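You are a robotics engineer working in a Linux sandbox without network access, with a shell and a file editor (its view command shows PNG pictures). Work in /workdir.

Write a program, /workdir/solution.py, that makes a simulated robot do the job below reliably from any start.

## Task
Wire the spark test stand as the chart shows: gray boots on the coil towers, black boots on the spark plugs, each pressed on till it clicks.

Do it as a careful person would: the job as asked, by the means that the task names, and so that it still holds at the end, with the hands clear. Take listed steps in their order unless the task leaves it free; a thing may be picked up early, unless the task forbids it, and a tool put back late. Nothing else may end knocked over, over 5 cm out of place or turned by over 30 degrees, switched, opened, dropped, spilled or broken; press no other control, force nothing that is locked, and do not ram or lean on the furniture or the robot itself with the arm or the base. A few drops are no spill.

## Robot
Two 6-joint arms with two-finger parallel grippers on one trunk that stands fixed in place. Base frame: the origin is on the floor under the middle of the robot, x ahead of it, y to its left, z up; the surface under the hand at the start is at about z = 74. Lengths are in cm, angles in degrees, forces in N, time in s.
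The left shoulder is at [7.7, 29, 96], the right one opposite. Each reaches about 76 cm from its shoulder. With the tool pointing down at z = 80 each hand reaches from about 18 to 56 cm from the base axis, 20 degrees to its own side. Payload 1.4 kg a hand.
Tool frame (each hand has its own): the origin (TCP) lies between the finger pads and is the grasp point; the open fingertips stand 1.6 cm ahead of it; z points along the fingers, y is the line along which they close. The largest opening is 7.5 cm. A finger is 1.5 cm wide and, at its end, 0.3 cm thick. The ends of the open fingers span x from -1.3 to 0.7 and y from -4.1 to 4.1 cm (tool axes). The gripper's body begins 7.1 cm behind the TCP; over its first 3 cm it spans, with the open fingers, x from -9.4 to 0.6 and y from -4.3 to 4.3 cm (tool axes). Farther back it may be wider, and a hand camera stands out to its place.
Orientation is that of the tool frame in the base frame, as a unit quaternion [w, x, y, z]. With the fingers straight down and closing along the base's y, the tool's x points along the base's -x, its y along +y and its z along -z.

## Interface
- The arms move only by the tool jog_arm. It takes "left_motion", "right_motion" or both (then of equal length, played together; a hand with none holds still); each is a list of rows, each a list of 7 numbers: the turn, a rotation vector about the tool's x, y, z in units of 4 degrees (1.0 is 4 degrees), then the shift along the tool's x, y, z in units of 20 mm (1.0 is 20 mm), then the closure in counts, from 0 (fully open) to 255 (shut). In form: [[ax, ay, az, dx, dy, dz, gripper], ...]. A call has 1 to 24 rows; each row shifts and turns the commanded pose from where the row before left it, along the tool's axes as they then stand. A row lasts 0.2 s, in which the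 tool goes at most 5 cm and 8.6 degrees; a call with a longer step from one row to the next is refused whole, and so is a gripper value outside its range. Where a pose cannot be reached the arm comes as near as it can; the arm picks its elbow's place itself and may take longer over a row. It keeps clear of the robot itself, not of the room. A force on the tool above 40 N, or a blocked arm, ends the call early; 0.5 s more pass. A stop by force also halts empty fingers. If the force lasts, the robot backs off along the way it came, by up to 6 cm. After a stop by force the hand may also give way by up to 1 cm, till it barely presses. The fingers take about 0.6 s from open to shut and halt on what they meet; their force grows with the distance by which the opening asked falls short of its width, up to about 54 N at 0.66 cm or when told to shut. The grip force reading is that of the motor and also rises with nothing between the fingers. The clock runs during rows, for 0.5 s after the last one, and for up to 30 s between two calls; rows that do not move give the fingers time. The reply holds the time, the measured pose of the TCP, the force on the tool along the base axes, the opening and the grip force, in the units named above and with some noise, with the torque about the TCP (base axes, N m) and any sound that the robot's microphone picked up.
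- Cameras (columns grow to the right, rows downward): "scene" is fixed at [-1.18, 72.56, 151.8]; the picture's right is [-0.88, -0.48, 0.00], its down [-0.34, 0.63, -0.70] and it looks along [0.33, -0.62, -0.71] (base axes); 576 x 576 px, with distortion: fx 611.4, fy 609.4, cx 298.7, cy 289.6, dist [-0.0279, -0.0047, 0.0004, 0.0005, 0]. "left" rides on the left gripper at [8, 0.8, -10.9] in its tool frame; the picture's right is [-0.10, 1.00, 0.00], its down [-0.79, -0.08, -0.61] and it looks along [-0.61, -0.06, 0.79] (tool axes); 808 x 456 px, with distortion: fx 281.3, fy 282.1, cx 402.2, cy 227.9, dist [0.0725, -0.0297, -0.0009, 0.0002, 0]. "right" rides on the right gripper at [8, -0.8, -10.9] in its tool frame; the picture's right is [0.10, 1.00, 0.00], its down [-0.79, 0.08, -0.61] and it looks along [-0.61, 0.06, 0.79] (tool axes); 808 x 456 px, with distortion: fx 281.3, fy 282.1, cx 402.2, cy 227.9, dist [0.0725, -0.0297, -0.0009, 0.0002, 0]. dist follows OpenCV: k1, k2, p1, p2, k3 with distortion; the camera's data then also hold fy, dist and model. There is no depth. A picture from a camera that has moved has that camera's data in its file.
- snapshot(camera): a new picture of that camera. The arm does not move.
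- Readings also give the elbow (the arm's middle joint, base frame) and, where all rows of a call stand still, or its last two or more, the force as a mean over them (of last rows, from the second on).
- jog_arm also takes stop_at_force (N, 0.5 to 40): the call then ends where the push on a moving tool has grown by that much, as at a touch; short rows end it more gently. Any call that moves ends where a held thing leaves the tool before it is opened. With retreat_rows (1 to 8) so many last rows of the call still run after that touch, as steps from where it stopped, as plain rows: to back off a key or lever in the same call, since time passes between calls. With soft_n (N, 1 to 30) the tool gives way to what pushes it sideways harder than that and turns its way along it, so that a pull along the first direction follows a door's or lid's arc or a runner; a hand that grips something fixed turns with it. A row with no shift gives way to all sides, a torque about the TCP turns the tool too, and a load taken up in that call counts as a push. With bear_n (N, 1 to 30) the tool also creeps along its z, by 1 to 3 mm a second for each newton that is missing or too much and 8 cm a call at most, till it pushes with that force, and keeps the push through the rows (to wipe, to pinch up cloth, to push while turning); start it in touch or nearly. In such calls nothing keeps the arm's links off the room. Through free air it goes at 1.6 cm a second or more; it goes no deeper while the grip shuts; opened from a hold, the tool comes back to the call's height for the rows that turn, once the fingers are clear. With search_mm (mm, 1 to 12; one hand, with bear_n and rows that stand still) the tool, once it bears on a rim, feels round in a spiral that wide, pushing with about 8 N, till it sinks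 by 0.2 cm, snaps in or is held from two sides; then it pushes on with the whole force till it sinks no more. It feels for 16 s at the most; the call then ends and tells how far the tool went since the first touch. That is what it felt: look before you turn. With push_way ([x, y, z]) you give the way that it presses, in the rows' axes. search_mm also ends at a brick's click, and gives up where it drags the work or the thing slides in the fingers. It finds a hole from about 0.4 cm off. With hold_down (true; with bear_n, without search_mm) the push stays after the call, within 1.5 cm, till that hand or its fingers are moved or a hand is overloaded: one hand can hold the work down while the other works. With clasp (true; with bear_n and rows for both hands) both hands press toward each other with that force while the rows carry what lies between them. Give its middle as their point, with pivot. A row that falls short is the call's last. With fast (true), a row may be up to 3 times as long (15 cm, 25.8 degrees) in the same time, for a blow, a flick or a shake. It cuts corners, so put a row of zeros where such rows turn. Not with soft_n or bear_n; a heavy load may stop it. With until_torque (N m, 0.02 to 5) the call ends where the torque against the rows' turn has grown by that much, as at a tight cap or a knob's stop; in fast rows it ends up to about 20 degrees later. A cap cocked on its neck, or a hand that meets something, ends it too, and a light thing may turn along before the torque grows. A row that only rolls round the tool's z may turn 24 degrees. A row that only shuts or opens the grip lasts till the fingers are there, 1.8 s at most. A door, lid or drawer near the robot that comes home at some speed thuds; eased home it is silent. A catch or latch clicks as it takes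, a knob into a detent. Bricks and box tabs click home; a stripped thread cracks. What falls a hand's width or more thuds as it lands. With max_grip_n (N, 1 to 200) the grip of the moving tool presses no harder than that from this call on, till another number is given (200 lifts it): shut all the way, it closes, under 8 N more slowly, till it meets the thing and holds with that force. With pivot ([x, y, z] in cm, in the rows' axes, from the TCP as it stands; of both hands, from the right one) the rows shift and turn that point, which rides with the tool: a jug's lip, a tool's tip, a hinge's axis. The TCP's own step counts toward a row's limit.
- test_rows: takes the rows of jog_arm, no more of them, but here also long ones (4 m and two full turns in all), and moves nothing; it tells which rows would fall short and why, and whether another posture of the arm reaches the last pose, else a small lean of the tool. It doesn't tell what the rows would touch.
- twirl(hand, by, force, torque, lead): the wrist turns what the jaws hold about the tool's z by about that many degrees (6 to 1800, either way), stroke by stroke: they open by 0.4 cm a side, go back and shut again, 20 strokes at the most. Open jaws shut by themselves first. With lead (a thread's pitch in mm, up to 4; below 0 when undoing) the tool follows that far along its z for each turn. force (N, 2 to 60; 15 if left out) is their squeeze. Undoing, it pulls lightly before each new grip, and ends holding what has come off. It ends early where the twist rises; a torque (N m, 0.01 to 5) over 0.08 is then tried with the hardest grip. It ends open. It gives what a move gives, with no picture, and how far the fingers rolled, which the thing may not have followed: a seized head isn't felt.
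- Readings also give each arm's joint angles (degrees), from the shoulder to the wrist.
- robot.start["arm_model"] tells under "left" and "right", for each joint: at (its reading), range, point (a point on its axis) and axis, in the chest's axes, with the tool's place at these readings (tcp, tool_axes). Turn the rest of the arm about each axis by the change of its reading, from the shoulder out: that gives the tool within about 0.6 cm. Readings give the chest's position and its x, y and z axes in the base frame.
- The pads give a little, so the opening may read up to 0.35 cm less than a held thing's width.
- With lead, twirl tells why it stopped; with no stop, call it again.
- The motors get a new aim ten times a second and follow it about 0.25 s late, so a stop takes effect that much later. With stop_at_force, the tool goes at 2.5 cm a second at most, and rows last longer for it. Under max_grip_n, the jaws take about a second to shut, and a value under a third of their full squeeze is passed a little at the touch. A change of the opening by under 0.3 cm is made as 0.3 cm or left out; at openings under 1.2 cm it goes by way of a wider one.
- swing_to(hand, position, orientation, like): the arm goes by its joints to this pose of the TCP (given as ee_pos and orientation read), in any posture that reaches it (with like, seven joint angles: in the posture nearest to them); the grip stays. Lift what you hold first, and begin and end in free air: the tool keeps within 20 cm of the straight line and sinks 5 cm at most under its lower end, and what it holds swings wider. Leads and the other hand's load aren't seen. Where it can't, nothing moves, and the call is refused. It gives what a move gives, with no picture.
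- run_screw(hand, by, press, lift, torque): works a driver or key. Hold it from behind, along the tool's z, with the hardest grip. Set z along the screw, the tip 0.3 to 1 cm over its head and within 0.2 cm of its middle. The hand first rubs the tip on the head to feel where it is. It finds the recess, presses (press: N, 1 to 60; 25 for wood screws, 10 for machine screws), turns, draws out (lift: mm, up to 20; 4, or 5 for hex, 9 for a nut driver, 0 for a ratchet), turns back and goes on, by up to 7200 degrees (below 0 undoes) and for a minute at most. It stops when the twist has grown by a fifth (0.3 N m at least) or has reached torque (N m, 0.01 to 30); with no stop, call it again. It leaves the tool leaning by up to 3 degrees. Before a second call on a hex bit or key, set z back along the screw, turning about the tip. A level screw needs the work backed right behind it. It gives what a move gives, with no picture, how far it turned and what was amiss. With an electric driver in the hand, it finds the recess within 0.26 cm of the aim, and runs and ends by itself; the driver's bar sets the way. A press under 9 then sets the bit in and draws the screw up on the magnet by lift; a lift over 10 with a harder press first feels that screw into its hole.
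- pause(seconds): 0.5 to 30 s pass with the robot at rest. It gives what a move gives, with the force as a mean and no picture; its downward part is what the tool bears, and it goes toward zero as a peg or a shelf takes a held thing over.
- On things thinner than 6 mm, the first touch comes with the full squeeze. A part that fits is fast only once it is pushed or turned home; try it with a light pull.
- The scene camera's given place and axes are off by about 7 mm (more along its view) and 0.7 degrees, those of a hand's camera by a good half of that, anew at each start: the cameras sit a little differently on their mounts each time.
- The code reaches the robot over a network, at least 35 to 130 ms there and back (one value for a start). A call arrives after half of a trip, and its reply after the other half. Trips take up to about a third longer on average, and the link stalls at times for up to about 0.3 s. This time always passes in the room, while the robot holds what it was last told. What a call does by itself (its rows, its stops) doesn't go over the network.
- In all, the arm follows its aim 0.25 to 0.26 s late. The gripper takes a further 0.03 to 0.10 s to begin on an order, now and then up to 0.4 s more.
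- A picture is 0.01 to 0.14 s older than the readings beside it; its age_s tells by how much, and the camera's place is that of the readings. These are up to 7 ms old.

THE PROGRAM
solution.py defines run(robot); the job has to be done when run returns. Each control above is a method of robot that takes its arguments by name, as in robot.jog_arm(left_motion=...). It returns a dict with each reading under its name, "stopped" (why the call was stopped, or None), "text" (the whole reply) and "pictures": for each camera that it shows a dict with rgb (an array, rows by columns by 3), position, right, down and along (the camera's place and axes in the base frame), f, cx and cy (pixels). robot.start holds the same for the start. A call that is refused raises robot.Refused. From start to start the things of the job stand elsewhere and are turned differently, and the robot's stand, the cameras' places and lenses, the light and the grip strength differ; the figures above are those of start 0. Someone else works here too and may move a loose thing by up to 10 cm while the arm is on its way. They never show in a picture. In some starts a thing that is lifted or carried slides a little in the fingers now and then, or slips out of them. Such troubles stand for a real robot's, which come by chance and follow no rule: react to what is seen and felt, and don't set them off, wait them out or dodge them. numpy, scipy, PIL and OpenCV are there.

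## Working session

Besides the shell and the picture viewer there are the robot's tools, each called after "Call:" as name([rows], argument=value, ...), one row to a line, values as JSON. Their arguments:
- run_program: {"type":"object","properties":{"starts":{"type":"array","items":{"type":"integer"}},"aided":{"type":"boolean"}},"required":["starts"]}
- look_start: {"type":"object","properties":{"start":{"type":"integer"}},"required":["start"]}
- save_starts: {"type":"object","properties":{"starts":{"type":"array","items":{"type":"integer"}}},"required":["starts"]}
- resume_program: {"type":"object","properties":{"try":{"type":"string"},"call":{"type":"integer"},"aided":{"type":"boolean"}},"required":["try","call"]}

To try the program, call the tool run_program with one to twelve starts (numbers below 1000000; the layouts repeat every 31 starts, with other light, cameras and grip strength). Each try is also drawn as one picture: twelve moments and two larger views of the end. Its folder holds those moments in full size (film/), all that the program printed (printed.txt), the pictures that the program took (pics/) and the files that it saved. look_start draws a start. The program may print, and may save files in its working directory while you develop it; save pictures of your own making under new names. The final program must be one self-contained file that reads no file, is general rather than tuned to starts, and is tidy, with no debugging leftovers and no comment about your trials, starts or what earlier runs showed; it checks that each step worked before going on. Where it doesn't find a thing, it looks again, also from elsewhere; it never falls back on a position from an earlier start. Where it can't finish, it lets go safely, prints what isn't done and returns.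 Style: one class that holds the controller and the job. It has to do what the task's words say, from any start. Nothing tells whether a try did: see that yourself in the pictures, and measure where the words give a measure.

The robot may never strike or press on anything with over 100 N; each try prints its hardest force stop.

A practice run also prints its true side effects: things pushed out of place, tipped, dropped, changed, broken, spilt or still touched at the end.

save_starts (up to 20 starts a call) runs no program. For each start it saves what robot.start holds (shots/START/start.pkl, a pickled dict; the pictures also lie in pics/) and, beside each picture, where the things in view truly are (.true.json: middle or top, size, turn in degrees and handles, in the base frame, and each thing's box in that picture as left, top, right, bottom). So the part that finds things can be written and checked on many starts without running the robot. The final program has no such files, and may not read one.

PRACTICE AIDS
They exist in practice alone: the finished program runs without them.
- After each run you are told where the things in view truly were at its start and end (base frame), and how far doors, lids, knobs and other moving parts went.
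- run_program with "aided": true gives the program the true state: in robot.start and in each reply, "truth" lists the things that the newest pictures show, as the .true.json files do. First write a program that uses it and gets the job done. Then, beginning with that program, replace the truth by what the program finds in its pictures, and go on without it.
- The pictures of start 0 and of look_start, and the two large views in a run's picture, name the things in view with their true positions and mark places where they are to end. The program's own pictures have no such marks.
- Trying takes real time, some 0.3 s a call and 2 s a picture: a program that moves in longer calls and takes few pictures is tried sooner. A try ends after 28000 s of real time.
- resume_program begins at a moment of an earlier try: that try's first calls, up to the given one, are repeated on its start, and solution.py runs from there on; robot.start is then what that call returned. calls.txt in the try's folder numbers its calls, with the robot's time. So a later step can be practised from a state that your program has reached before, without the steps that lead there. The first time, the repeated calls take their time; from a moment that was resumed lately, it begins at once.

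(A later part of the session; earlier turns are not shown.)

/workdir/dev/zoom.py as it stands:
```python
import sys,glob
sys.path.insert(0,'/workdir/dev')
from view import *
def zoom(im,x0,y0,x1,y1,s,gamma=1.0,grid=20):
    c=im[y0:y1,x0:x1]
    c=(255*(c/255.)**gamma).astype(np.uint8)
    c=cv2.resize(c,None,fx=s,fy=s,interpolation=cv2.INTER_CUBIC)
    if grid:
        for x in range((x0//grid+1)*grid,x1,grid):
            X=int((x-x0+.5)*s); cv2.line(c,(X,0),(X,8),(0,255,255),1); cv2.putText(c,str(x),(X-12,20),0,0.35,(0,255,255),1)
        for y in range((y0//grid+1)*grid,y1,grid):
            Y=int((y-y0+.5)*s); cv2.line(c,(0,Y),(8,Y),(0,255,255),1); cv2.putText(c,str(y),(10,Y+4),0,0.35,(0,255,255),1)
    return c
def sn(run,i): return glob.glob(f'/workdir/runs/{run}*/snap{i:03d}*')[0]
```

```bash
cd /workdir; ls; ls src dev; wc -l src/*; cat src/a_head.py src/b_vision.py
```

```text
dev
old
pics
runs
shots
solution.py
src
start0
dev:
G.pkl
arm0.py
ba0.py
ba1.py
base.py
e1.py
e2.py
e3.py
e4.py
e5.py
e6.py
e7.py
e8.py
e9.py
fing0.py
fing1.py
fing2.py
geo.py
items.pkl
lib.py
m_scene0.png
m_scene18.png
m_scene27.png
m_scene9.png
mont.py
mounts.pkl
stand_fit.py
t1.py
t10.py
t11.py
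t12.py
t13.py
t14.py
t2.py
t3.py
t4.py
t5.py
t6.py
t7.py
t8.py
t9.py
view.py
z.png
z2.png
zoom.py

src:
a_head.py
b_vision.py
c_arm.py
d_hand.py
e_stand.py
f_boots.py
   55 src/a_head.py
  258 src/b_vision.py
   66 src/c_arm.py
   65 src/d_hand.py
   86 src/e_stand.py
  137 src/f_boots.py
  667 total
import itertools
from types import SimpleNamespace

import cv2
import numpy as np
from scipy.spatial.transform import Rotation

cv2.setNumThreads(1)
X, Y, Z = np.eye(3)
TABLE = 74.0


# ---------------------------------------------------------------- geometry

def unit(v):
    v = np.asarray(v, float)
    return v / np.maximum(np.linalg.norm(v, axis=-1, keepdims=True), 1e-12)


def turn(vector):
    """Rotation matrix of a rotation vector in radians."""
    return cv2.Rodrigues(np.asarray(vector, float))[0]


def turn_of(matrix):
    return Rotation.from_matrix(matrix).as_rotvec()


def frame(rotation=np.eye(3), origin=(0, 0, 0)):
    pose = np.eye(4)
    pose[:3, :3], pose[:3, 3] = rotation, origin
    return pose


def inverse(pose):
    return frame(pose[:3, :3].T, -pose[:3, :3].T @ pose[:3, 3])


def apply(pose, points):
    return np.asarray(points, float) @ pose[:3, :3].T + pose[:3, 3]


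def nudge(step):
    """Small motion: rotation vector, then shift."""
    return frame(turn(step[:3]), step[3:6])


def step_of(pose):
    return np.r_[turn_of(pose[:3, :3]), pose[:3, 3]]


def across(axis):
    """Two unit vectors square to an axis; the first one is level."""
    first = unit(np.cross(Z if abs(axis[2]) < 0.99 else X, axis))
    return first, np.cross(axis, first)


# ------------------------------------------------------------------ vision

TABLE_SHADE = 0.65


def view_of(picture):
    """A picture with its lens, the camera's pose and maps of lightness and of the leads' red."""
    left, _, right = np.linalg.svd(np.array([picture[k] for k in ("right", "down", "along")], float).T)
    red, green, blue = np.moveaxis(cv2.GaussianBlur(np.asarray(picture["rgb"], np.float32), (0, 0), 0.6), 2, 0)
    excess = np.minimum((red - 2 * green + blue) / (red + 25), (red - blue) / (red + 25))
    redness = np.clip(excess / 0.5, 0, 1)
    return SimpleNamespace(
        focal=np.array([picture["f"], picture.get("fy", picture["f"])], float),
        centre=np.array([picture["cx"], picture["cy"]], float),
        dist=np.asarray(picture.get("dist", np.zeros(5)), float),
        pose=frame(left @ right, picture["position"]),
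        light=(red + green + blue) / 3, redness=redness, red=redness > 0.5, hidden=np.zeros(red.shape, bool))


def to_pixels(view, local):
    """Pixels of points given in the camera's own frame; far outside if they are behind it."""
    depth = local[..., 2:]
    flat = local[..., :2] / np.maximum(depth, 1e-3)
    x, y = flat[..., 0], flat[..., 1]
    rr = np.minimum(x * x + y * y, 2.9)
    k1, k2, p1, p2, k3 = view.dist
    gain = 1 + rr * (k1 + rr * (k2 + rr * k3))
    bent = np.stack([x * gain + 2 * p1 * x * y + p2 * (rr + 2 * x * x),
                     y * gain + 2 * p2 * x * y + p1 * (rr + 2 * y * y)], axis=-1)
    return np.where(depth > 0.3, np.clip(bent, -9, 9) * view.focal + view.centre, -9999.0)


def project(view, points):
    return to_pixels(view, (np.asarray(points, float) - view.pose[:3, 3]) @ view.pose[:3, :3])


def rays_of(view, pixels):
    """Unit rays through pixels, in the frame that the view's pose refers to."""
    pixels = np.asarray(pixels, float)
    local = np.concatenate([(pixels - view.centre) / view.focal, np.ones(pixels.shape[:-1] + (1,))], axis=-1)
    for _ in range(8):
        local[..., :2] += (pixels - to_pixels(view, local)) / view.focal
    return unit(local) @ view.pose[:3, :3].T


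def at_height(view, pixels, height):
    rays, eye = rays_of(view, pixels), view.pose[:3, 3]
    return eye + rays * ((height - eye[2]) / np.minimum(rays[..., 2:], -1e-3))


def sample(image, pixels):
    spots = np.asarray(pixels, np.float32).reshape(-1, 2)
    padded = np.zeros((-(-max(len(spots), 1) // 1024) * 1024, 2), np.float32)
    padded[:len(spots)] = spots
    values = cv2.remap(image, padded.reshape(-1, 1024, 2), None, cv2.INTER_LINEAR, borderMode=cv2.BORDER_REPLICATE)
    return values.reshape((-1,) + image.shape[2:])[:len(spots)].reshape(pixels.shape[:-1] + image.shape[2:])


def flagged(mask, pixels):
    """Whether pixels lie on a mask or outside the picture."""
    column, row = np.moveaxis(np.rint(pixels).astype(int), -1, 0)
    rows, columns = mask.shape
    outside = (column < 2) | (row < 2) | (column >= columns - 2) | (row >= rows - 2)
    return outside | mask[np.clip(row, 0, rows - 1), np.clip(column, 0, columns - 1)]


def grown(mask, pixels):
    kernel = cv2.getStructuringElement(cv2.MORPH_ELLIPSE, (2 * pixels + 1,) * 2)
    return cv2.dilate(mask.astype(np.uint8), kernel) > 0


def covered(view, solids):
    """Mask of convex solids, each given by its corners, that lie before the camera."""
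    mask = np.zeros(view.light.shape, np.uint8)
    for solid in solids:
        pixels = project(view, np.reshape(solid, (-1, 3)))
        pixels = pixels[pixels[:, 0] > -9000]
        if len(pixels) > 2:
            cv2.fillConvexPoly(mask, cv2.convexHull(np.rint(pixels).astype(np.int32)), 1)
    return mask > 0


# A model is a set of boxes and cones, each with a shade from 0 (black) to 1 (white).

def add_box(model, x, y, z, shade, edges=True):
    model.boxes.append((np.array([x[0], y[0], z[0]]), np.array([x[1], y[1], z[1]]), shade, edges))


def add_turned(model, origin, axis, profile, shade, edges=True):
    for (s0, r0), (s1, r1) in zip(profile, profile[1:]):
        if s1 > s0:
            model.cones.append((np.asarray(origin) + s0 * axis, axis, s1 - s0, r0, r1, shade, edges))


def cast(model, eye, rays):
    """Distance to, and shade of, what each ray meets first; the table's shade where it meets nothing."""
    rays = rays.astype(np.float32)
    low, high, box_shades, _ = map(np.array, zip(*model.boxes))
    slope = 1 / np.where(np.abs(rays) < 1e-9, 1e-9, rays)
    near, far = np.full((2, len(rays), len(low)), [[[0.0]], [[1e3]]], np.float32)
    for k in range(3):
        ends = [np.outer(slope[:, k], (side[:, k] - eye[k]).astype(np.float32)) for side in (low, high)]
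        near, far = np.maximum(near, np.minimum(*ends)), np.minimum(far, np.maximum(*ends))

    base, axis, length, r0, r1, cone_shades, _ = map(np.array, zip(*model.cones))
    middle = base + axis * length[:, None] / 2 - eye
    bound = np.maximum(r0, r1) ** 2 + length ** 2 / 4
    ray, k = np.nonzero((middle ** 2).sum(1) - (rays @ middle.T) ** 2 < bound)
    offset, way = eye - base[k], rays[ray].astype(float)
    s, ds = (offset * axis[k]).sum(1), (way * axis[k]).sum(1) + 1e-12
    taper = ((r1 - r0) / length)[k]
    radius = r0[k] + taper * s
    a = 1 - ds ** 2 * (1 + taper ** 2)
    b = (offset * way).sum(1) - s * ds - radius * taper * ds
    c = (offset ** 2).sum(1) - s ** 2 - radius ** 2
    enter, leave = np.sort([-s / ds, (length[k] - s) / ds], axis=0)
    wall = (-b - np.sqrt(np.maximum(b * b - a * c, 0))) / a
    hit = np.where((b * b > a * c) & (wall > enter) & (wall < leave), wall, 2e3)
    hit = np.where(a * enter ** 2 + 2 * b * enter + c < 0, enter, hit)
    cones = np.full((len(rays), len(base)), 2e3, np.float32)
    cones[ray, k] = np.where(hit > 0, hit, 2e3)

    reach = np.hstack([np.full((len(rays), 1), 1e3, np.float32), np.where(near < far, near, 2e3), cones])
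    first = reach.argmin(axis=1)
    return reach[np.arange(len(rays)), first], np.r_[TABLE_SHADE, box_shades, cone_shades][first]


def turned_edges(eye, base, axis, length, r0, r1, along=3, around=10):
    """For each cone: points and tangents on its two outlines, then on its two rims."""
    offset = eye - base
    s = (offset * axis).sum(1)
    flat = offset - s[:, None] * axis
    toward = unit(flat)
    aside = np.cross(axis, toward)
    cosine = np.clip((r0 + (r1 - r0) / length * s) / (np.linalg.norm(flat, axis=1) + 1e-9), -1, 1)[:, None]
    share = ((np.arange(along) + 0.5) / along)[None, :, None]
    angle = ((np.arange(around) + 0.5) * 2 * np.pi / around)[None, :, None]
    tip = base + axis * length[:, None]
    points, tangents = [], []
    for sign in (1, -1):
        radial = cosine * toward + sign * np.sqrt(1 - cosine ** 2) * aside
        start, end = base + r0[:, None] * radial, tip + r1[:, None] * radial
        points.append(start[:, None] + share * (end - start)[:, None])
        tangents.append(np.repeat(unit(end - start)[:, None], along, axis=1))
    for middle, radius in ((base, r0), (tip, r1)):
        radial = np.cos(angle) * toward[:, None] + np.sin(angle) * aside[:, None]
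        points.append(middle[:, None] + radius[:, None, None] * radial)
        tangents.append(np.cross(axis[:, None], radial))
    return np.concatenate(points, axis=1), np.concatenate(tangents, axis=1)


def edges_of(model, eye):
    """Points and tangents along all edges and outlines as seen from the eye, hidden or not."""
    outline = turned_edges(eye, *map(np.array, zip(*(cone[:5] for cone in model.cones if cone[6]))))
    points, tangents = [outline[0].reshape(-1, 3)], [outline[1].reshape(-1, 3)]
    for (low, high, _, drawn), k in itertools.product(model.boxes, range(3)):
        if drawn and high[k] - low[k] > 1.5:
            count, i, j = int(1.5 * (high[k] - low[k] - 0.77)), (k + 1) % 3, (k + 2) % 3
            for u, v in itertools.product((low[i], high[i]), (low[j], high[j])):
                line = np.zeros((count, 3))
                line[:, k], line[:, i], line[:, j] = np.linspace(low[k] + 0.6, high[k] - 0.6, count), u, v
                points.append(line)
                tangents.append(np.tile(np.eye(3)[k], (count, 1)))
    return np.vstack(points), np.vstack(tangents)


def normals_in(view, points, tangents):
    """Pixels of edge points and the edges' unit normals in the picture."""
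    pixels = project(view, points)
    way = unit(project(view, points + 0.02 * tangents) - pixels)
    return pixels, np.stack([-way[:, 1], way[:, 0]], axis=1)


def clear_edges(view, model, blocked):
    """The model's edges that show with contrast: their points, tangents and signs."""
    eye = view.pose[:3, 3]
    points, tangents = edges_of(model, eye)
    pixels, normals = normals_in(view, points, tangents)
    index = np.flatnonzero(~flagged(blocked, pixels))
    distance = np.linalg.norm(points[index] - eye, axis=1)
    index = index[cast(model, eye, unit(points[index] - eye))[0] > distance - 0.25]
    beside = pixels[index, None] + np.array([-2.2, -0.5, 0.5, 2.2])[:, None] * normals[index, None]
    shade = cast(model, eye, rays_of(view, beside).reshape(-1, 3))[1].reshape(-1, 4)
    inner, outer = shade[:, 2] - shade[:, 1], shade[:, 3] - shade[:, 0]
    keep = (np.abs(inner) > 0.21) & (outer * np.sign(inner) > 0.21)
    return points[index[keep]], tangents[index[keep]], np.sign(inner[keep])


def edge_peaks(image, pixels, normals, signs, span, blocked, least=0.03):
    """Offsets and strengths (0 to 1) of edges along each normal; a sign of 0 takes either contrast."""
    offsets = np.arange(-span - 1, span + 1.01, 0.5)
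    spots = pixels[:, None] + offsets[:, None] * normals[:, None]
    sideways = np.stack([normals[:, 1], -normals[:, 0]], axis=1)[:, None]
    level = sum(sample(image, spots + k * sideways) for k in (-1, 0, 1)) / 3
    rise = level[:, 4:] - level[:, :-4]
    slope = np.where(signs[:, None] == 0, np.abs(rise), rise * signs[:, None])
    contrast = np.where(flagged(blocked, spots[:, 2:-2]), 0, slope / (level[:, 4:] + level[:, :-4] + 20))[:, 1:-1]
    before, here, after = slope[:, :-2], slope[:, 1:-1], slope[:, 2:]
    peak = (here >= before) & (here > after) & (contrast > least)
    shift = 0.25 * (before - after) / np.minimum(before - 2 * here + after, -1e-6)
    strength = np.where(peak, np.tanh(contrast / (4 * least)), 0)
    best = np.argsort(-strength, axis=1)[:, :8]
    return (np.take_along_axis(offsets[3:-3] + np.clip(shift, -0.5, 0.5), best, axis=1),
            np.take_along_axis(strength, best, axis=1))


def settle(jacobian, places, strength, widths, prior, pull, step):
    """Parameter step that brings edges onto peaks, by softly matching them at shrinking widths.

    prior is the information matrix and pull the step that it favours. Returns the step, the
    information that the edges give, and each edge's weight.
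    """
    for width in widths:
        miss = places - (jacobian @ step)[:, None]
        belief = strength * np.exp(-0.5 * (miss / width) ** 2)
        total = belief.sum(axis=1)
        weight = total / (total + 0.15)
        aim = (belief * places).sum(axis=1) / np.maximum(total, 1e-9)
        scaled = jacobian.T * (weight / (width + 0.4) ** 2)
        step = np.linalg.solve(scaled @ jacobian + prior, scaled @ aim + prior @ pull)
    return step, scaled @ jacobian, weight


def motion_jacobian(view, pose, points, normals):
    """How far edge points move along their normals as they are nudged with a pose, in its own axes."""
    local, pixels = apply(inverse(pose), points), project(view, points)
    return np.stack([((project(view, apply(pose @ nudge(1e-4 * e), local)) - pixels) * normals).sum(1) / 1e-4
                     for e in np.eye(6)], axis=1)


def track(view, model, blocked, span, expected, covariance):
    """Refine the view's pose on the model's edges, given the pose that is expected and how surely.

    Returns the share of edges found, their number and the information that they give.
    """
    prior = np.linalg.inv(covariance)
    result = 0.0, 0, np.zeros((6, 6))
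    for reach in (span, 4):
        points, tangents, signs = clear_edges(view, model, blocked)
        if len(points) < 25:
            break
        pixels, normals = normals_in(view, points, tangents)
        jacobian = -motion_jacobian(view, view.pose, points, normals)
        places, strength = edge_peaks(view.light, pixels, normals, signs, reach, blocked)
        start, widths = np.zeros(6), (1.2, 1.2, 0.9, 0.7, 0.7, 0.6, 0.6)
        if reach > 4:
            grid = np.arange(-0.7 * reach, 0.71 * reach, 1.4) / view.focal[0]
            steps = np.array([(a, b, 0, 0, 0, 0) for a in grid for b in grid])
            miss = places[None].astype(np.float32) - (steps @ jacobian.T)[:, :, None].astype(np.float32)
            start = steps[(strength * (np.abs(miss) < 2)).max(axis=2).sum(axis=1).argmax()]
            widths = (3, 3, 2.2, 2.2, 1.6, 1.6, 1.2, 1.2, 0.9, 0.9)
        pull = step_of(inverse(view.pose) @ expected)
        step, information, weight = settle(jacobian, places, strength, widths, prior, pull, start)
        view.pose = view.pose @ nudge(step)
        result = float((weight > 0.5).mean()), int((weight > 0.5).sum()), information
    return result
```

```bash
cd /workdir; cat src/c_arm.py src/d_hand.py src/e_stand.py src/f_boots.py
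```

```text
# --------------------------------------------------------------- kinematics

HANDS = {"left": 1, "right": -1}
DOWN = np.diag([-1.0, 1.0, -1.0])
BASE = np.array([6.0, 30.0, 96.0])
WRIST = np.array([-4.42, 0.0, -16.62])
SHOULDER, UPPER_ARM, FOREARM, LINK, CROOK = 2.0, 26.4, 25.22, 7.4, np.radians(13.76)
LIMITS = np.radians([[-148, 173], [-88, 118], [2, 175], [-88, 88], [2, 178], [-118, 118]])


def about(axis, angles):
    """Rotation matrices about a coordinate axis (0, 1 or 2), for any array of angles."""
    angles = np.asarray(angles, float)
    i, j = (axis + 1) % 3, (axis + 2) % 3
    matrices = np.zeros(angles.shape + (3, 3))
    matrices[..., axis, axis] = 1
    matrices[..., i, i] = matrices[..., j, j] = np.cos(angles)
    matrices[..., j, i], matrices[..., i, j] = np.sin(angles), -np.sin(angles)
    return matrices


def attitude(yaw=0.0, pitch=0.0, roll=0.0):
    """Tool axes: fingers down, tipped ahead by pitch, leant about the heading by roll (degrees)."""
    return about(2, np.radians(yaw)) @ about(0, np.radians(roll)) @ about(1, -np.radians(pitch)) @ DOWN


def mirrored(hand, poses):
    """The right arm is the mirror image of the left one."""
    flip = np.array([1, HANDS[hand], 1, 1])
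    return poses * flip * flip[:, None]


def joints_for(hand, poses):
    """Joint angles for tool poses, and how far (rad) they stay from a limit; negative out of reach."""
    poses = mirrored(hand, poses)
    wrist = poses[..., :3, 3] + poses[..., :3, :3] @ WRIST - BASE
    azimuth = np.arctan2(wrist[..., 1], wrist[..., 0])
    local = about(2, -azimuth) @ poses[..., :3, :3] @ DOWN
    dip = np.arctan2(local[..., 0, 2], local[..., 2, 2])
    out = np.hypot(wrist[..., 0], wrist[..., 1]) - SHOULDER + LINK * np.sin(dip)
    up = wrist[..., 2] + LINK * np.cos(dip)
    cosine = (out ** 2 + up ** 2 - UPPER_ARM ** 2 - FOREARM ** 2) / (2 * UPPER_ARM * FOREARM)
    bend = np.arccos(np.clip(cosine, -1, 1))
    lift = np.arctan2(out, up) - np.arctan2(FOREARM * np.sin(bend), UPPER_ARM + FOREARM * np.cos(bend))
    joints = np.stack([-azimuth, lift, bend + CROOK, np.pi + dip - lift - bend - CROOK,
                       np.arccos(np.clip(local[..., 1, 2], -1, 1)),
                       np.arctan2(local[..., 1, 0], local[..., 1, 1])], axis=-1)
    room = np.minimum(joints - LIMITS[:, 0], LIMITS[:, 1] - joints).min(axis=-1)
    return joints, np.minimum(room, 3 * (0.97 - cosine))


def chain(hand, joints):
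    """Tool pose for joint angles, with each joint's axis and a point on it."""
    heading = about(2, -joints[0])
    slopes = np.cumsum(joints[1:4]) - [0, CROOK, 0]
    links = np.array([UPPER_ARM, FOREARM, LINK])[:, None] * np.stack([np.sin(slopes), 0 * slopes, np.cos(slopes)], 1)
    knees = BASE + np.cumsum(np.vstack([SHOULDER * X, links]), axis=0) @ heading.T
    dipped = heading @ about(1, slopes[2] - np.pi)
    leant = dipped @ about(0, joints[4] - np.pi / 2)
    axes = leant @ about(2, joints[5]) @ DOWN
    flip = np.array([1, HANDS[hand], 1])
    spins = np.array([-Z, heading[:, 1], heading[:, 1], heading[:, 1], dipped[:, 0], leant[:, 2]])
    return (mirrored(hand, frame(axes, knees[3] - axes @ WRIST)), spins * flip * HANDS[hand],
            np.vstack([BASE, knees, knees[3]]) * flip)


# -------------------------------------------------------------------- hand

FINGER_BACK = 0.68
FINGER = np.array([[1.31, -0.87, 0.22], [-1.38, -3.0, 0.75], [-5.3, -7.1, 2.45], [-7.1, -9.4, 2.45]])  # z, x, thickness


def finger_corners(gap, side):
    """Corners of a finger's cross-sections, from the tip to the root."""
    return np.array([[(x, side * (gap / 2 + y), z) for x in (FINGER_BACK, front) for y in (0, thickness)]
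                     for z, front, thickness in FINGER])


def hand_mask(view, gap):
    """Where the hand shows in its own camera; the view's pose is in the tool frame."""
    solids = [np.array(list(itertools.product((-9.4, 0.8), (-4.5, 4.5), (-10.0, -6.2))))]
    for side in (1, -1):
        corners = finger_corners(gap, side)
        solids += [corners[:2], corners[1:]]
    return covered(view, solids)


def finger_edges(view, gap):
    """Points on the fingers' outlines, their pixels, normals and the signs of their contrast."""
    outer = [(FINGER_BACK, 0.22, 1.31), (FINGER_BACK, 0.746, -1.38), (FINGER_BACK, 1.705, -3.67)]
    tip = [(FINGER_BACK, 0, 1.31), (FINGER_BACK, 0.22, 1.31)]
    inner = [(-0.87, 0.106, 1.31), (-2.59, 0.106, -0.7), (-4.17, 0.106, -3.3)]
    lines = [(outer, (14, 22), -Y), (tip, (3,), -Z)] + [(inner, (8, 10), Y)] * (gap > 1)
    points, tangents, inward = [], [], []
    for side, (line, counts, way) in itertools.product((1, -1), lines):
        line = (np.array(line) + [0, gap / 2, 0]) * [1, side, 1]
        for start, end, count in zip(line, line[1:], counts):
            points.append(start + np.linspace(0.15, 0.85, count)[:, None] * (end - start))
            tangents.append(np.tile(unit(end - start), (count, 1)))
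            inward.append(np.tile(way * [1, side, 1], (count, 1)))
    points = np.vstack(points)
    pixels, normals = normals_in(view, points, np.vstack(tangents))
    return points, pixels, normals, -np.sign(((project(view, points + 0.05 * np.vstack(inward)) - pixels) * normals).sum(1))


def find_mount(shots, nominal):
    """The camera's true place on the tool, from the fingers' outlines in (view, gap) pairs."""
    shifts = np.array(list(itertools.product(*(np.arange(-r, r + 0.01, r / 11) for r in (1.2, 1.2, 2.2)))))
    score = 0
    for view, gap in shots:
        view.pose = nominal
        points, _, normals, signs = (part[::3] for part in finger_edges(view, gap))
        level = cv2.GaussianBlur(np.log(view.light + 15), (0, 0), 1.5)
        slope = np.dstack([cv2.Sobel(level, cv2.CV_32F, 1, 0), cv2.Sobel(level, cv2.CV_32F, 0, 1)])
        pixels = to_pixels(view, apply(inverse(nominal), points)[None] - shifts[:, None])
        score = score + np.tanh((sample(slope, pixels) * normals).sum(2) * signs).sum(1)
    mount = nominal @ frame(origin=shifts[score.argmax()])
    prior = np.diag(np.repeat((0.006, 0.6), 3) ** -2.0)
    for reach in (5, 3):
        parts = []
        for view, gap in shots:
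            view.pose = mount
            points, pixels, normals, signs = finger_edges(view, gap)
            parts.append((-motion_jacobian(view, mount, points, normals),
                          *edge_peaks(view.light, pixels, normals, signs, reach, view.red)))
        step, _, weight = settle(*map(np.vstack, zip(*parts)), (2, 2, 1.5, 1, 1, 0.7, 0.7), prior,
                                 step_of(inverse(mount) @ nominal), np.zeros(6))
        mount = mount @ nudge(step)
    return mount, float((weight > 0.5).mean())


# ------------------------------------------------------------------- stand
# Stand frame: origin on the table under the middle of the tower tips, x along the towers and plugs.

COLUMNS = 14.0 - 4.0 * np.arange(8)
TOWER_Z, PLUG_Z, PLUG_X = 3.76, 10.35, 5.9


def stand_model():
    model = SimpleNamespace(boxes=[], cones=[])
    add_box(model, (-0.3, 12.9), (-19.5, 19.5), (0, 0.6), 0.2)
    add_box(model, (2.42, 6.72), (-15.75, 15.75), (0.6, 5.6), 0.15)
    add_box(model, (10.45, 12.45), (-17, 17), (8.8, 11.78), 0.45)
    add_box(model, (10.45, 12.45), (-16, 16), (11.78, 11.79), 0.85, False)
    add_box(model, (10.64, 10.9), (-14.1, 14.1), (6.3, 8.8), 0.2)
    add_box(model, (10.63, 10.64), (-8, 8), (6.32, 8.38), 0.45)
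    for side in (1, -1):
        add_box(model, (10.66, 12.2), sorted((14.07 * side, 15.95 * side)), (0.6, 8.8), 0.15)
        for x in (1.1, 11.3):
            add_turned(model, (x, 18.1 * side, 0), Z, [(0.6, 0.8), (1.2, 0.7)], 0.4, False)
    for y in COLUMNS:
        add_turned(model, (0, y, TOWER_Z), X, [(-0.01, 0.24), (0, 0.24)], 0.5)
        add_turned(model, (0, y, TOWER_Z), X, [(0, 0.4), (0.3, 0.62)], 0.15, False)
        add_turned(model, (0, y, TOWER_Z), X, [(0.3, 0.62), (2.42, 0.62)], 0.15)
        add_turned(model, (0, y, PLUG_Z), X, [(PLUG_X, 0.3), (6.48, 0.3)], 0.7, False)
        add_turned(model, (0, y, PLUG_Z), X, [(6.48, 0.47), (8.15, 0.47), (8.15, 0.6), (9.6, 0.6)], 0.9)
        add_turned(model, (0, y, PLUG_Z), X, [(9.6, 0.8), (10.45, 0.8)], 0.6, False)
    return model


def correlation(view, level, blocked, pixels, shades):
    """For each row of pixels, how well the picture's shades there go with the expected ones."""
    used = ~flagged(blocked, pixels)
    seen, known = (used * (values - (used * values).sum(1, keepdims=True) / (used.sum(1, keepdims=True) + 1e-9))
                   for values in (sample(level, pixels), np.log(shades)))
    return (seen * known).sum(1) / np.sqrt((seen ** 2).sum(1) * (known ** 2).sum(1) + 1e-9), used.mean(1)


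def find_stand(view, model, blocked):
    """The stand's pose on the table that matches the picture's shades best, and their correlation."""
    eye, level = view.pose[:3, 3], cv2.GaussianBlur(np.log(view.light + 15), (0, 0), 1.5)
    aims = np.array([(x, y, 0) for x in np.arange(-3, 15, 2.0) for y in np.linspace(-23, 23, 17)]
                    + [(x, y, 11.6) for x in (11.3, 12.2) for y in np.linspace(-15, 15, 16)])

    def search(middle, spans, counts):
        local_eye = about(2, -middle[2]) @ (eye - [middle[0], middle[1], TABLE])
        rays = unit(aims - local_eye)
        reach, shades = cast(model, local_eye, rays)
        points = local_eye + rays * np.minimum(reach, -local_eye[2] / rays[:, 2])[:, None]
        trials = middle + np.array(list(itertools.product(*(np.linspace(-s, s, n) for s, n in zip(spans, counts)))))
        placed = points @ about(2, -trials[:, 2]) + np.c_[trials[:, :2], np.full(len(trials), TABLE)][:, None]
        score, share = correlation(view, level, blocked, project(view, placed), shades)
        score *= np.minimum(share / 0.6, 1)
        return score.max(), tuple(trials[score.argmax()])

    _, best = max(search(np.array([39.0, y, 0.0]), (15, 12, 0.3), (25, 21, 7)) for y in (-25, 0, 25))
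    match, best = search(np.array(best), (2.5, 2.5, 0.1), (11, 11, 9))
    return frame(about(2, best[2]), [best[0], best[1], TABLE]), match


def home_in(view, model, blocked, covariance):
    """Bring a view that may be far off near to the stand by its shades; returns their correlation."""
    eye, random = view.pose[:3, 3], np.random.default_rng(0)
    aims = random.uniform([-3, -23, 0], [15, 23, 0], (700, 3))
    aims[:250] = random.uniform([6, -18, 10], [13, 18, 11.6], (250, 3))
    aims = aims[~flagged(blocked, project(view, aims))]
    if len(aims) < 60:
        return 0.0
    rays = unit(aims - eye)
    reach, shades = cast(model, eye, rays)
    reach = np.minimum(reach, -eye[2] / np.minimum(rays[:, 2], -1e-3))
    near = reach < np.linalg.norm(aims - eye, axis=1) + 22
    local, shades = apply(inverse(view.pose), eye + rays * reach[:, None])[near], shades[near]
    level = cv2.GaussianBlur(np.log(view.light + 15), (0, 0), 2)
    stiffness, mean, spread = np.linalg.inv(covariance), np.zeros(6), covariance
    for count in (900, 400, 300, 300):
        steps = random.multivariate_normal(mean, spread, count)
        steps[0] = mean
        moved = (local - steps[:, None, 3:]) @ Rotation.from_rotvec(steps[:, :3]).as_matrix()
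        score, share = correlation(view, level, blocked, to_pixels(view, moved), shades)
        merit = score * np.minimum(share / 0.7, 1) - 0.003 * ((steps @ stiffness) * steps).sum(1)
        best = np.argsort(-merit)[:24]
        mean, spread = steps[best[:8]].mean(axis=0), 1.3 * np.cov(steps[best].T) + 0.005 * covariance
    view.pose = view.pose @ nudge(steps[best[0]])
    return float(score[best[0]])


# ------------------------------------------------------------------- boots
# A boot's frame has its origin where the cable enters it, and x toward its mouth.

CABLE = 0.35
PROFILE = {"gray": np.array([(0, 0.45), (1.5, 1.0), (4.2, 1.0)]),
           "black": np.array([(0, 0.45), (1.8, 0.83), (5.2, 0.83)])}
END_PROBES = np.array([  # along the boot, toward the eye, aside, and how much red there speaks for a cable's end
    (-0.2, 0.35, 0, 2), (-0.8, 0.35, 0, 1), (-1.4, 0.3, 0, 1), (-2.0, 0.3, 0, 0.6),
    (-0.3, 0.2, 0.2, 1), (-0.3, 0.2, -0.2, 1), (-1.5, 0.2, 0.2, 0.7), (-1.5, 0.2, -0.2, 0.7),
    (0.25, 0.5, 0, -2.5), (0.9, 0.7, 0, -1.5), (1.8, 0.9, 0, -1), (2.7, 0.9, 0, -1), (3.6, 0.9, 0, -1),
    (-0.4, 0, 0.6, -0.5), (-0.4, 0, -0.6, -0.5), (-1.5, 0, 0.6, -0.5), (-1.5, 0, -0.6, -0.5)])


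def boot_at(kind, junction, axis, spread):
    """A boot and its uncertainty; spread is of its pitch, yaw (degrees) and place along, aside and up."""
    scale = np.r_[1e-3, np.radians(spread[:2]), spread[2:]]
    return SimpleNamespace(kind=kind, pose=frame(np.column_stack([axis, *across(axis)]), junction),
                           covariance=np.diag(scale ** 2))


def loosened(boot, degrees, cm):
    extra = np.diag(np.r_[0, np.radians([degrees] * 2), [cm] * 3] ** 2)
    return SimpleNamespace(kind=boot.kind, pose=boot.pose, covariance=boot.covariance + extra)


def carried(pose, boot):
    """The same boot in another frame."""
    return SimpleNamespace(kind=boot.kind, pose=pose @ boot.pose, covariance=boot.covariance)


def length_of(kind):
    return PROFILE[kind][-1, 0]


def along(boot, distance):
    return boot.pose[:3, 3] + np.multiply.outer(distance, boot.pose[:3, 0])


def boot_hull(boot):
    ring = np.array([(0, np.cos(a), np.sin(a)) for a in np.arange(10) * np.pi / 5])
    return apply(boot.pose, np.vstack([s * X + r * ring for s, r in PROFILE[boot.kind]]))


def probe_pixels(view, junctions, axes, probes):
    offset = view.pose[:3, 3] - junctions
    toward = unit(offset - axes * (offset * axes).sum(1, keepdims=True))
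    return project(view, junctions[:, None] + probes[:, :3] @ np.stack([axes, toward, np.cross(axes, toward)], 1))


def end_score(view, junctions, axes):
    """How well, up to 1, a red cable ends at each junction, coming along its axis."""
    pixels = probe_pixels(view, junctions, axes, END_PROBES)
    weights = END_PROBES[:, 3]
    unknown = flagged(view.hidden, pixels)
    redness = np.where(unknown, 0.4 * (END_PROBES[:, 0] < 1), np.clip(1.5 * sample(view.redness, pixels), 0, 1))
    return redness @ weights / weights[weights > 0].sum()


def shade_of(view, boot):
    """The boot's lightness as a share of that of the table about it."""
    body = probe_pixels(view, boot.pose[None, :3, 3], boot.pose[None, :3, 0],
                        np.array([(s, 0.6, y) for s in np.arange(0.7, 3.6, 0.4) for y in (-0.3, 0.3)]))[0]
    around = project(view, along(boot, 2.0) * [1, 1, 0] + np.array(list(itertools.product(*[range(-6, 7, 2)] * 2, [0]))))
    body, around = (sample(view.light, p[~flagged(view.hidden | view.red, p)]) for p in (body, around))
    return np.median(body) / np.percentile(around, 75) if len(body) > 4 and len(around) > 4 else np.nan


def boot_edges(view, boot):
    """Outline points and tangents of the boot and its cable, a point inside for each, and which are the cable's."""
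    stations, radii = np.vstack([(-1.7, CABLE), (0, CABLE), PROFILE[boot.kind]]).T
    first, last = np.array([0, 2, 3]), np.array([1, 3, 4])
    points, tangents = turned_edges(view.pose[:3, 3], along(boot, stations[first]), np.tile(boot.pose[:3, 0], (3, 1)),
                                    stations[last] - stations[first], radii[first], radii[last], along=5, around=16)
    eye = apply(inverse(boot.pose), view.pose[:3, 3])
    taper = (radii[3] - radii[2]) / stations[3]
    near_arc, far_arc = np.array([0, 1, 2, 13, 14, 15]), np.arange(5, 11)
    shown = np.zeros(points.shape[:2], bool)
    shown[:, :10] = True
    shown[1] &= abs(radii[2] + taper * eye[0]) < 0.9 * np.hypot(eye[1], eye[2])
    shown[0, 26 + near_arc] = True
    shown[2, 26 + (near_arc if eye[0] < stations[-1] else far_arc)] = True
    cone = np.nonzero(shown)[0]
    return points[shown], tangents[shown], along(boot, (stations[first] + stations[last])[cone] / 2), cone == 0


def fit_boot(view, boot):
    """The boot refined on one picture, with how well its cable's end (match) and outline (share) show."""
    random, prior = np.random.default_rng(0), np.linalg.inv(boot.covariance)
    mean, spread = np.zeros(6), boot.covariance
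    for count in (2500, 600, 400):
        steps = np.vstack([mean, random.multivariate_normal(mean, spread, count)])
        axes = Rotation.from_rotvec(steps[:, :3]).apply(X) @ boot.pose[:3, :3].T
        merit = end_score(view, apply(boot.pose, steps[:, 3:]), axes) - 0.012 * ((steps @ prior) * steps).sum(1)
        best = steps[np.argsort(-merit)[:20]]
        mean, spread = best[0], 0.5 * np.cov(best.T) + 0.02 * boot.covariance
    found = SimpleNamespace(kind=boot.kind, pose=boot.pose @ nudge(mean))
    beside_red = view.hidden | grown(view.red, 2)
    for reach, widths in ((6, (3, 3, 2, 2, 1.5)), (4, (1.5, 1.2, 1, 0.8, 0.8))):
        points, tangents, inside, cable = boot_edges(view, found)
        pixels, normals = normals_in(view, points, tangents)
        inward = np.sign(((project(view, inside) - pixels) * normals).sum(1))
        red = edge_peaks(100 * view.redness, pixels, normals, inward, reach, view.hidden, 0.08)
        body = edge_peaks(view.light, pixels, normals, -inward * (boot.kind == "black"), reach, beside_red, 0.012)
        places, strength = (np.where(cable[:, None], a, b) for a, b in zip(red, body))
        step, information, weight = settle(motion_jacobian(view, found.pose, points, normals), places, strength,
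                                           widths, prior, step_of(inverse(found.pose) @ boot.pose), np.zeros(6))
        found.pose = found.pose @ nudge(step)
    found.covariance = np.linalg.inv(prior + information)
    found.match = float(end_score(view, found.pose[None, :3, 3], found.pose[None, :3, 0])[0])
    found.share = float((weight > 0.5)[~cable].sum() / max((~cable & ~flagged(beside_red, pixels)).sum(), 12))
    return found


def loose_boots(view, within=48.0):
    """All boots that lie on the table and show in the view."""
    spots = at_height(view, np.argwhere(view.red & ~view.hidden)[:, ::-1], 1.0)
    spots = spots[np.linalg.norm(spots - view.pose[:3, 3], axis=1) < within]
    spots = np.unique(np.rint(spots * 4), axis=0) / 4
    if not len(spots):
        return []
    headings = about(2, np.radians(np.arange(0, 360, 12)))[:, :, 0]
    scores = np.array([end_score(view, spots, np.tile(axis, (len(spots), 1))) for axis in headings])
    score, heading = scores.max(axis=0), headings[scores.argmax(axis=0)]
    boots = []
    while score.max() > 0.62:
        k = score.argmax()
        score[(np.linalg.norm(spots - spots[k], axis=1) < 1.2) & (heading @ heading[k] > 0)] = 0
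        boot = boot_at("gray", spots[k], heading[k], (5, 10, 0.4, 0.4, 0.2))
        shade = shade_of(view, boot)
        boot.kind = "black" if shade < 0.56 else "gray"
        if np.isfinite(shade):
            boot = fit_boot(view, boot)
            if boot.match > 0.6 and boot.share > 0.4:
                boots.append(boot)
    return boots
```

```bash
cd /workdir; cat dev/lib.py dev/base.py dev/t14.py dev/geo.py; cat dev/e7.py
```

```text
import sys; sys.path.insert(0,'/workdir/dev')
import glob,pickle,time,json
from zoom import zoom,sn,pic,img,montage
from base import quat
for _f in sorted(glob.glob('/workdir/src/[a-w]_*.py')): exec(compile(open(_f).read(),_f,'exec'))
np.set_printoptions(precision=2,suppress=True,linewidth=200)
def rpose(r,h): return frame(quat(r[h+'_orientation']),r[h+'_ee_pos'])
def View(p):
    v=view_of(p); v.rgb=p['rgb']; v.read=v.pose.copy(); return v
def survey(s):
    out=[]
    for h,p,r in pickle.load(open(glob.glob(f'/workdir/runs/*_start{s}/survey.pkl')[0],'rb')):
        p['rgb']=cv2.imdecode(p['rgb'],1); out.append((h,p,r))
    return out
def bgr(v,s=1,g=.75): return cv2.resize((255*(v.rgb[...,::-1]/255.)**g).astype(np.uint8),None,fx=s,fy=s,interpolation=cv2.INTER_CUBIC)
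def dots(im,px,s,col,r=1):
    for u in px.reshape(-1,2):
        if abs(u).max()<5000: cv2.circle(im,tuple(np.rint((u+.5)*s-.5).astype(int)),r,col,-1)
def show(ims,cols=2,scale=1,labels=None): montage(ims,cols,'/workdir/dev/z.png',scale,labels)
def draw_boot(im,v,b,s,text=True):
    dots(im,project(v,boot_edges(v,b)[0]),s,(0,255,0) if b.kind=='gray' else (255,200,0),1)
    u=project(v,along(b,length_of(b.kind)+1))
    if text and hasattr(b,'match') and abs(u).max()<3000: cv2.putText(im,f'{b.match:.2f} {b.share:.2f}',tuple((u*s).astype(int)),0,.4,(255,0,255),1)
import numpy as np, cv2, pickle, os, time
from scipy.spatial.transform import Rotation as Rot
DOWN=np.diag([-1.,1,-1])
def rotv(v): return Rot.from_rotvec(v).as_matrix()
def tool(yaw=0,pitch=0,roll=0):
    return rotv([0,0,np.radians(yaw)])@rotv([0,-np.radians(pitch),0])@rotv([np.radians(roll),0,0])@DOWN
def quat(q): return Rot.from_quat([q[1],q[2],q[3],q[0]]).as_matrix()
class Dev:
    def __init__(s,robot):
        s.r=robot; s.last=robot.start; s.n=0
        s.cmd={h:s.pose(h) for h in ('left','right')}
        s.grip={h:0 if s.last[h+'_finger_gap']>7 else 255 for h in ('left','right')}
    def pose(s,h): return np.array(s.last[h+'_ee_pos'],float),quat(s.last[h+'_orientation'])
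    def rows(s,h,p,R,step=3.0,turn=7.0,grip=None):
        p0,R0=s.cmd[h]; p=np.array(p,float)
        w=Rot.from_matrix(R0.T@R).as_rotvec()
        n=int(max(1,np.ceil(np.linalg.norm(p-p0)/step),np.ceil(np.degrees(np.linalg.norm(w))/turn)))
        if grip is not None: s.grip[h]=grip
        out=[]
        for k in range(n):
            Rk=R0@rotv(w*k/n)
            out.append(list(np.degrees(w)/n/4)+list(Rk.T@(p-p0)/n/2)+[s.grip[h]])
        s.cmd[h]=(p,R)
        return [[float(v) for v in r] for r in out]
    def move(s,h,p,R,step=3.0,turn=7.0,grip=None,still=0,**kw):
        rows=s.rows(h,p,R,step,turn,grip)+[[0,0,0,0,0,0,s.grip[h]]]*still
        for k in range(0,len(rows),24):
            t=time.time()
            s.last=s.r.jog_arm(**{h+'_motion':rows[k:k+24]},**kw)
            s.report(h)
            if s.last['stopped'] or 'out of reach' in s.last['text']:
                s.cmd[h]=s.pose(h); break
        return s.last
    def report(s,h):
        p,R=s.pose(h); pc,Rc=s.cmd[h]
        extra=[l for l in s.last['text'].split('\n') if not l.startswith(('t:','left_','right_','chest')) and 'joints allow' not in l]
        print(f"t={s.last['t']} {h} at",p,'err',np.round(p-pc,2),'rot',np.round(np.degrees(Rot.from_matrix(R@Rc.T).as_rotvec()),1),'F',s.last[h+'_force'],'gap',s.last[h+'_finger_gap'],s.last[h+'_gripper_force'],'q',s.last[h+'_joint angles'],s.last['stopped'],extra)
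    def shut(s,h,g,n=1,**kw):
        s.grip[h]=g
        s.last=s.r.jog_arm(**{h+'_motion':[[0,0,0,0,0,0,g]]*n},**kw); s.report(h)
    def snap(s,c,tag=''):
        r=s.r.snapshot(camera=c)
        r['read']={k:v for k,v in s.last.items() if k!='pictures'}
        pickle.dump(r,open(f'snap{s.n:03d}_{c}{tag}.pkl','wb')); s.n+=1
        return r
from lib import *
items=pickle.load(open('items.pkl','rb'))
ims=[]
for s in map(int,sys.argv[1].split(',')):
  S=survey(s)
  for h in HANDS:
    shots=[(p,r) for hh,p,r in S if hh==h]
    for it in items:
        if it['s']==s and it['h']==h and it['k'] in eval(sys.argv[2]):
            p,r=shots[it['k']]; v=View(p); v.pose=it['M']; v.hidden=grown(hand_mask(v,r[h+'_finger_gap']),2); v.pose=it['pose']
            t=time.time(); B=loose_boots(v); print(s,h,it['k'],round(time.time()-t,2),[(b.kind[0],b.pose[:3,3].round(1).tolist(),round(float(shade_of(v,b)),2)) for b in B])
            im=bgr(v,1)
            for b in B: draw_boot(im,v,b,1)
            ims.append(im[:300])
show(ims,2)
import numpy as np, cv2, pickle, json
from scipy.spatial.transform import Rotation as Rot
def load(s): return pickle.load(open(f'/workdir/shots/{s}/start.pkl','rb'))
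def K(p): return np.array([[p['f'],0,p['cx']],[0,p.get('fy',p['f']),p['cy']],[0,0,1.]])
def RT(p):
    R=np.array([p['right'],p['down'],p['along']],float).T
    u,_,vt=np.linalg.svd(R); return u@vt,np.array(p['position'],float)
def rays(p,px):
    n=cv2.undistortPointsIter(np.array(px,float).reshape(-1,1,2),K(p),np.array(p.get('dist',np.zeros(5)),float),None,None,(3,50,1e-9)).reshape(-1,2)
    R,t=RT(p); return np.c_[n,np.ones(len(n))]@R.T
def onz(p,px,z):
    d=rays(p,px); t=np.array(p['position'],float)
    return t+d*((z-t[2])/d[:,2])[:,None]
def proj(p,X):
    R,t=RT(p); Xc=(np.array(X,float).reshape(-1,3)-t)@R
    return cv2.projectPoints(Xc,np.zeros(3),np.zeros(3),K(p),np.array(p.get('dist',np.zeros(5)),float))[0].reshape(-1,2)
K=np.array([400,600,600,24,15,10.])
def pressed(h,T,point,F):
    q=joints_for(h,T)[0]; _,A,P=chain(h,q)
    return chain(h,q+(np.cross(A,point-P)/100)@F/K)[0]
def run(robot):
    d=Dev(robot)
    R=tool(0,30); d.cmd['left']=(np.array([43,0.2,85.3]),R); d.grip['left']=255
    for x,f in [(43.6,0),(44.2,0),(44.7,1),(45.2,2),(45.7,2),(46.2,3),(46.6,4),(47,6),(47.3,8),(47.6,11),(47.8,14),(48,17),(48,20),(48.1,24),(48.2,28)]:
        T=frame(R,[x,0.0,85.35]); C=pressed('left',T,T[:3,3]+[1,0,-1],X*f)
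        d.move('left',C[:3,3],C[:3,:3],still=2)
        print('   ',x,f,'rot err',np.round(np.degrees(turn_of(d.pose('left')[1]@R.T)),1),d.last['left_mean force'])
        if f in (1,6): d.snap('left')
        if 'snap' in d.last['text'] or d.last['stopped']: break
    d.snap('left')
    p=d.pose('left')[0]
    d.move('left',p,R,still=2)
    d.shut('left',150); d.snap('left')
    d.move('left',p+[-3,0,5],R,still=2); d.snap('left')
    d.move('left',[35,20,95],tool(-30,20),still=2); d.snap('left'); d.snap('right'); d.snap('scene')
```

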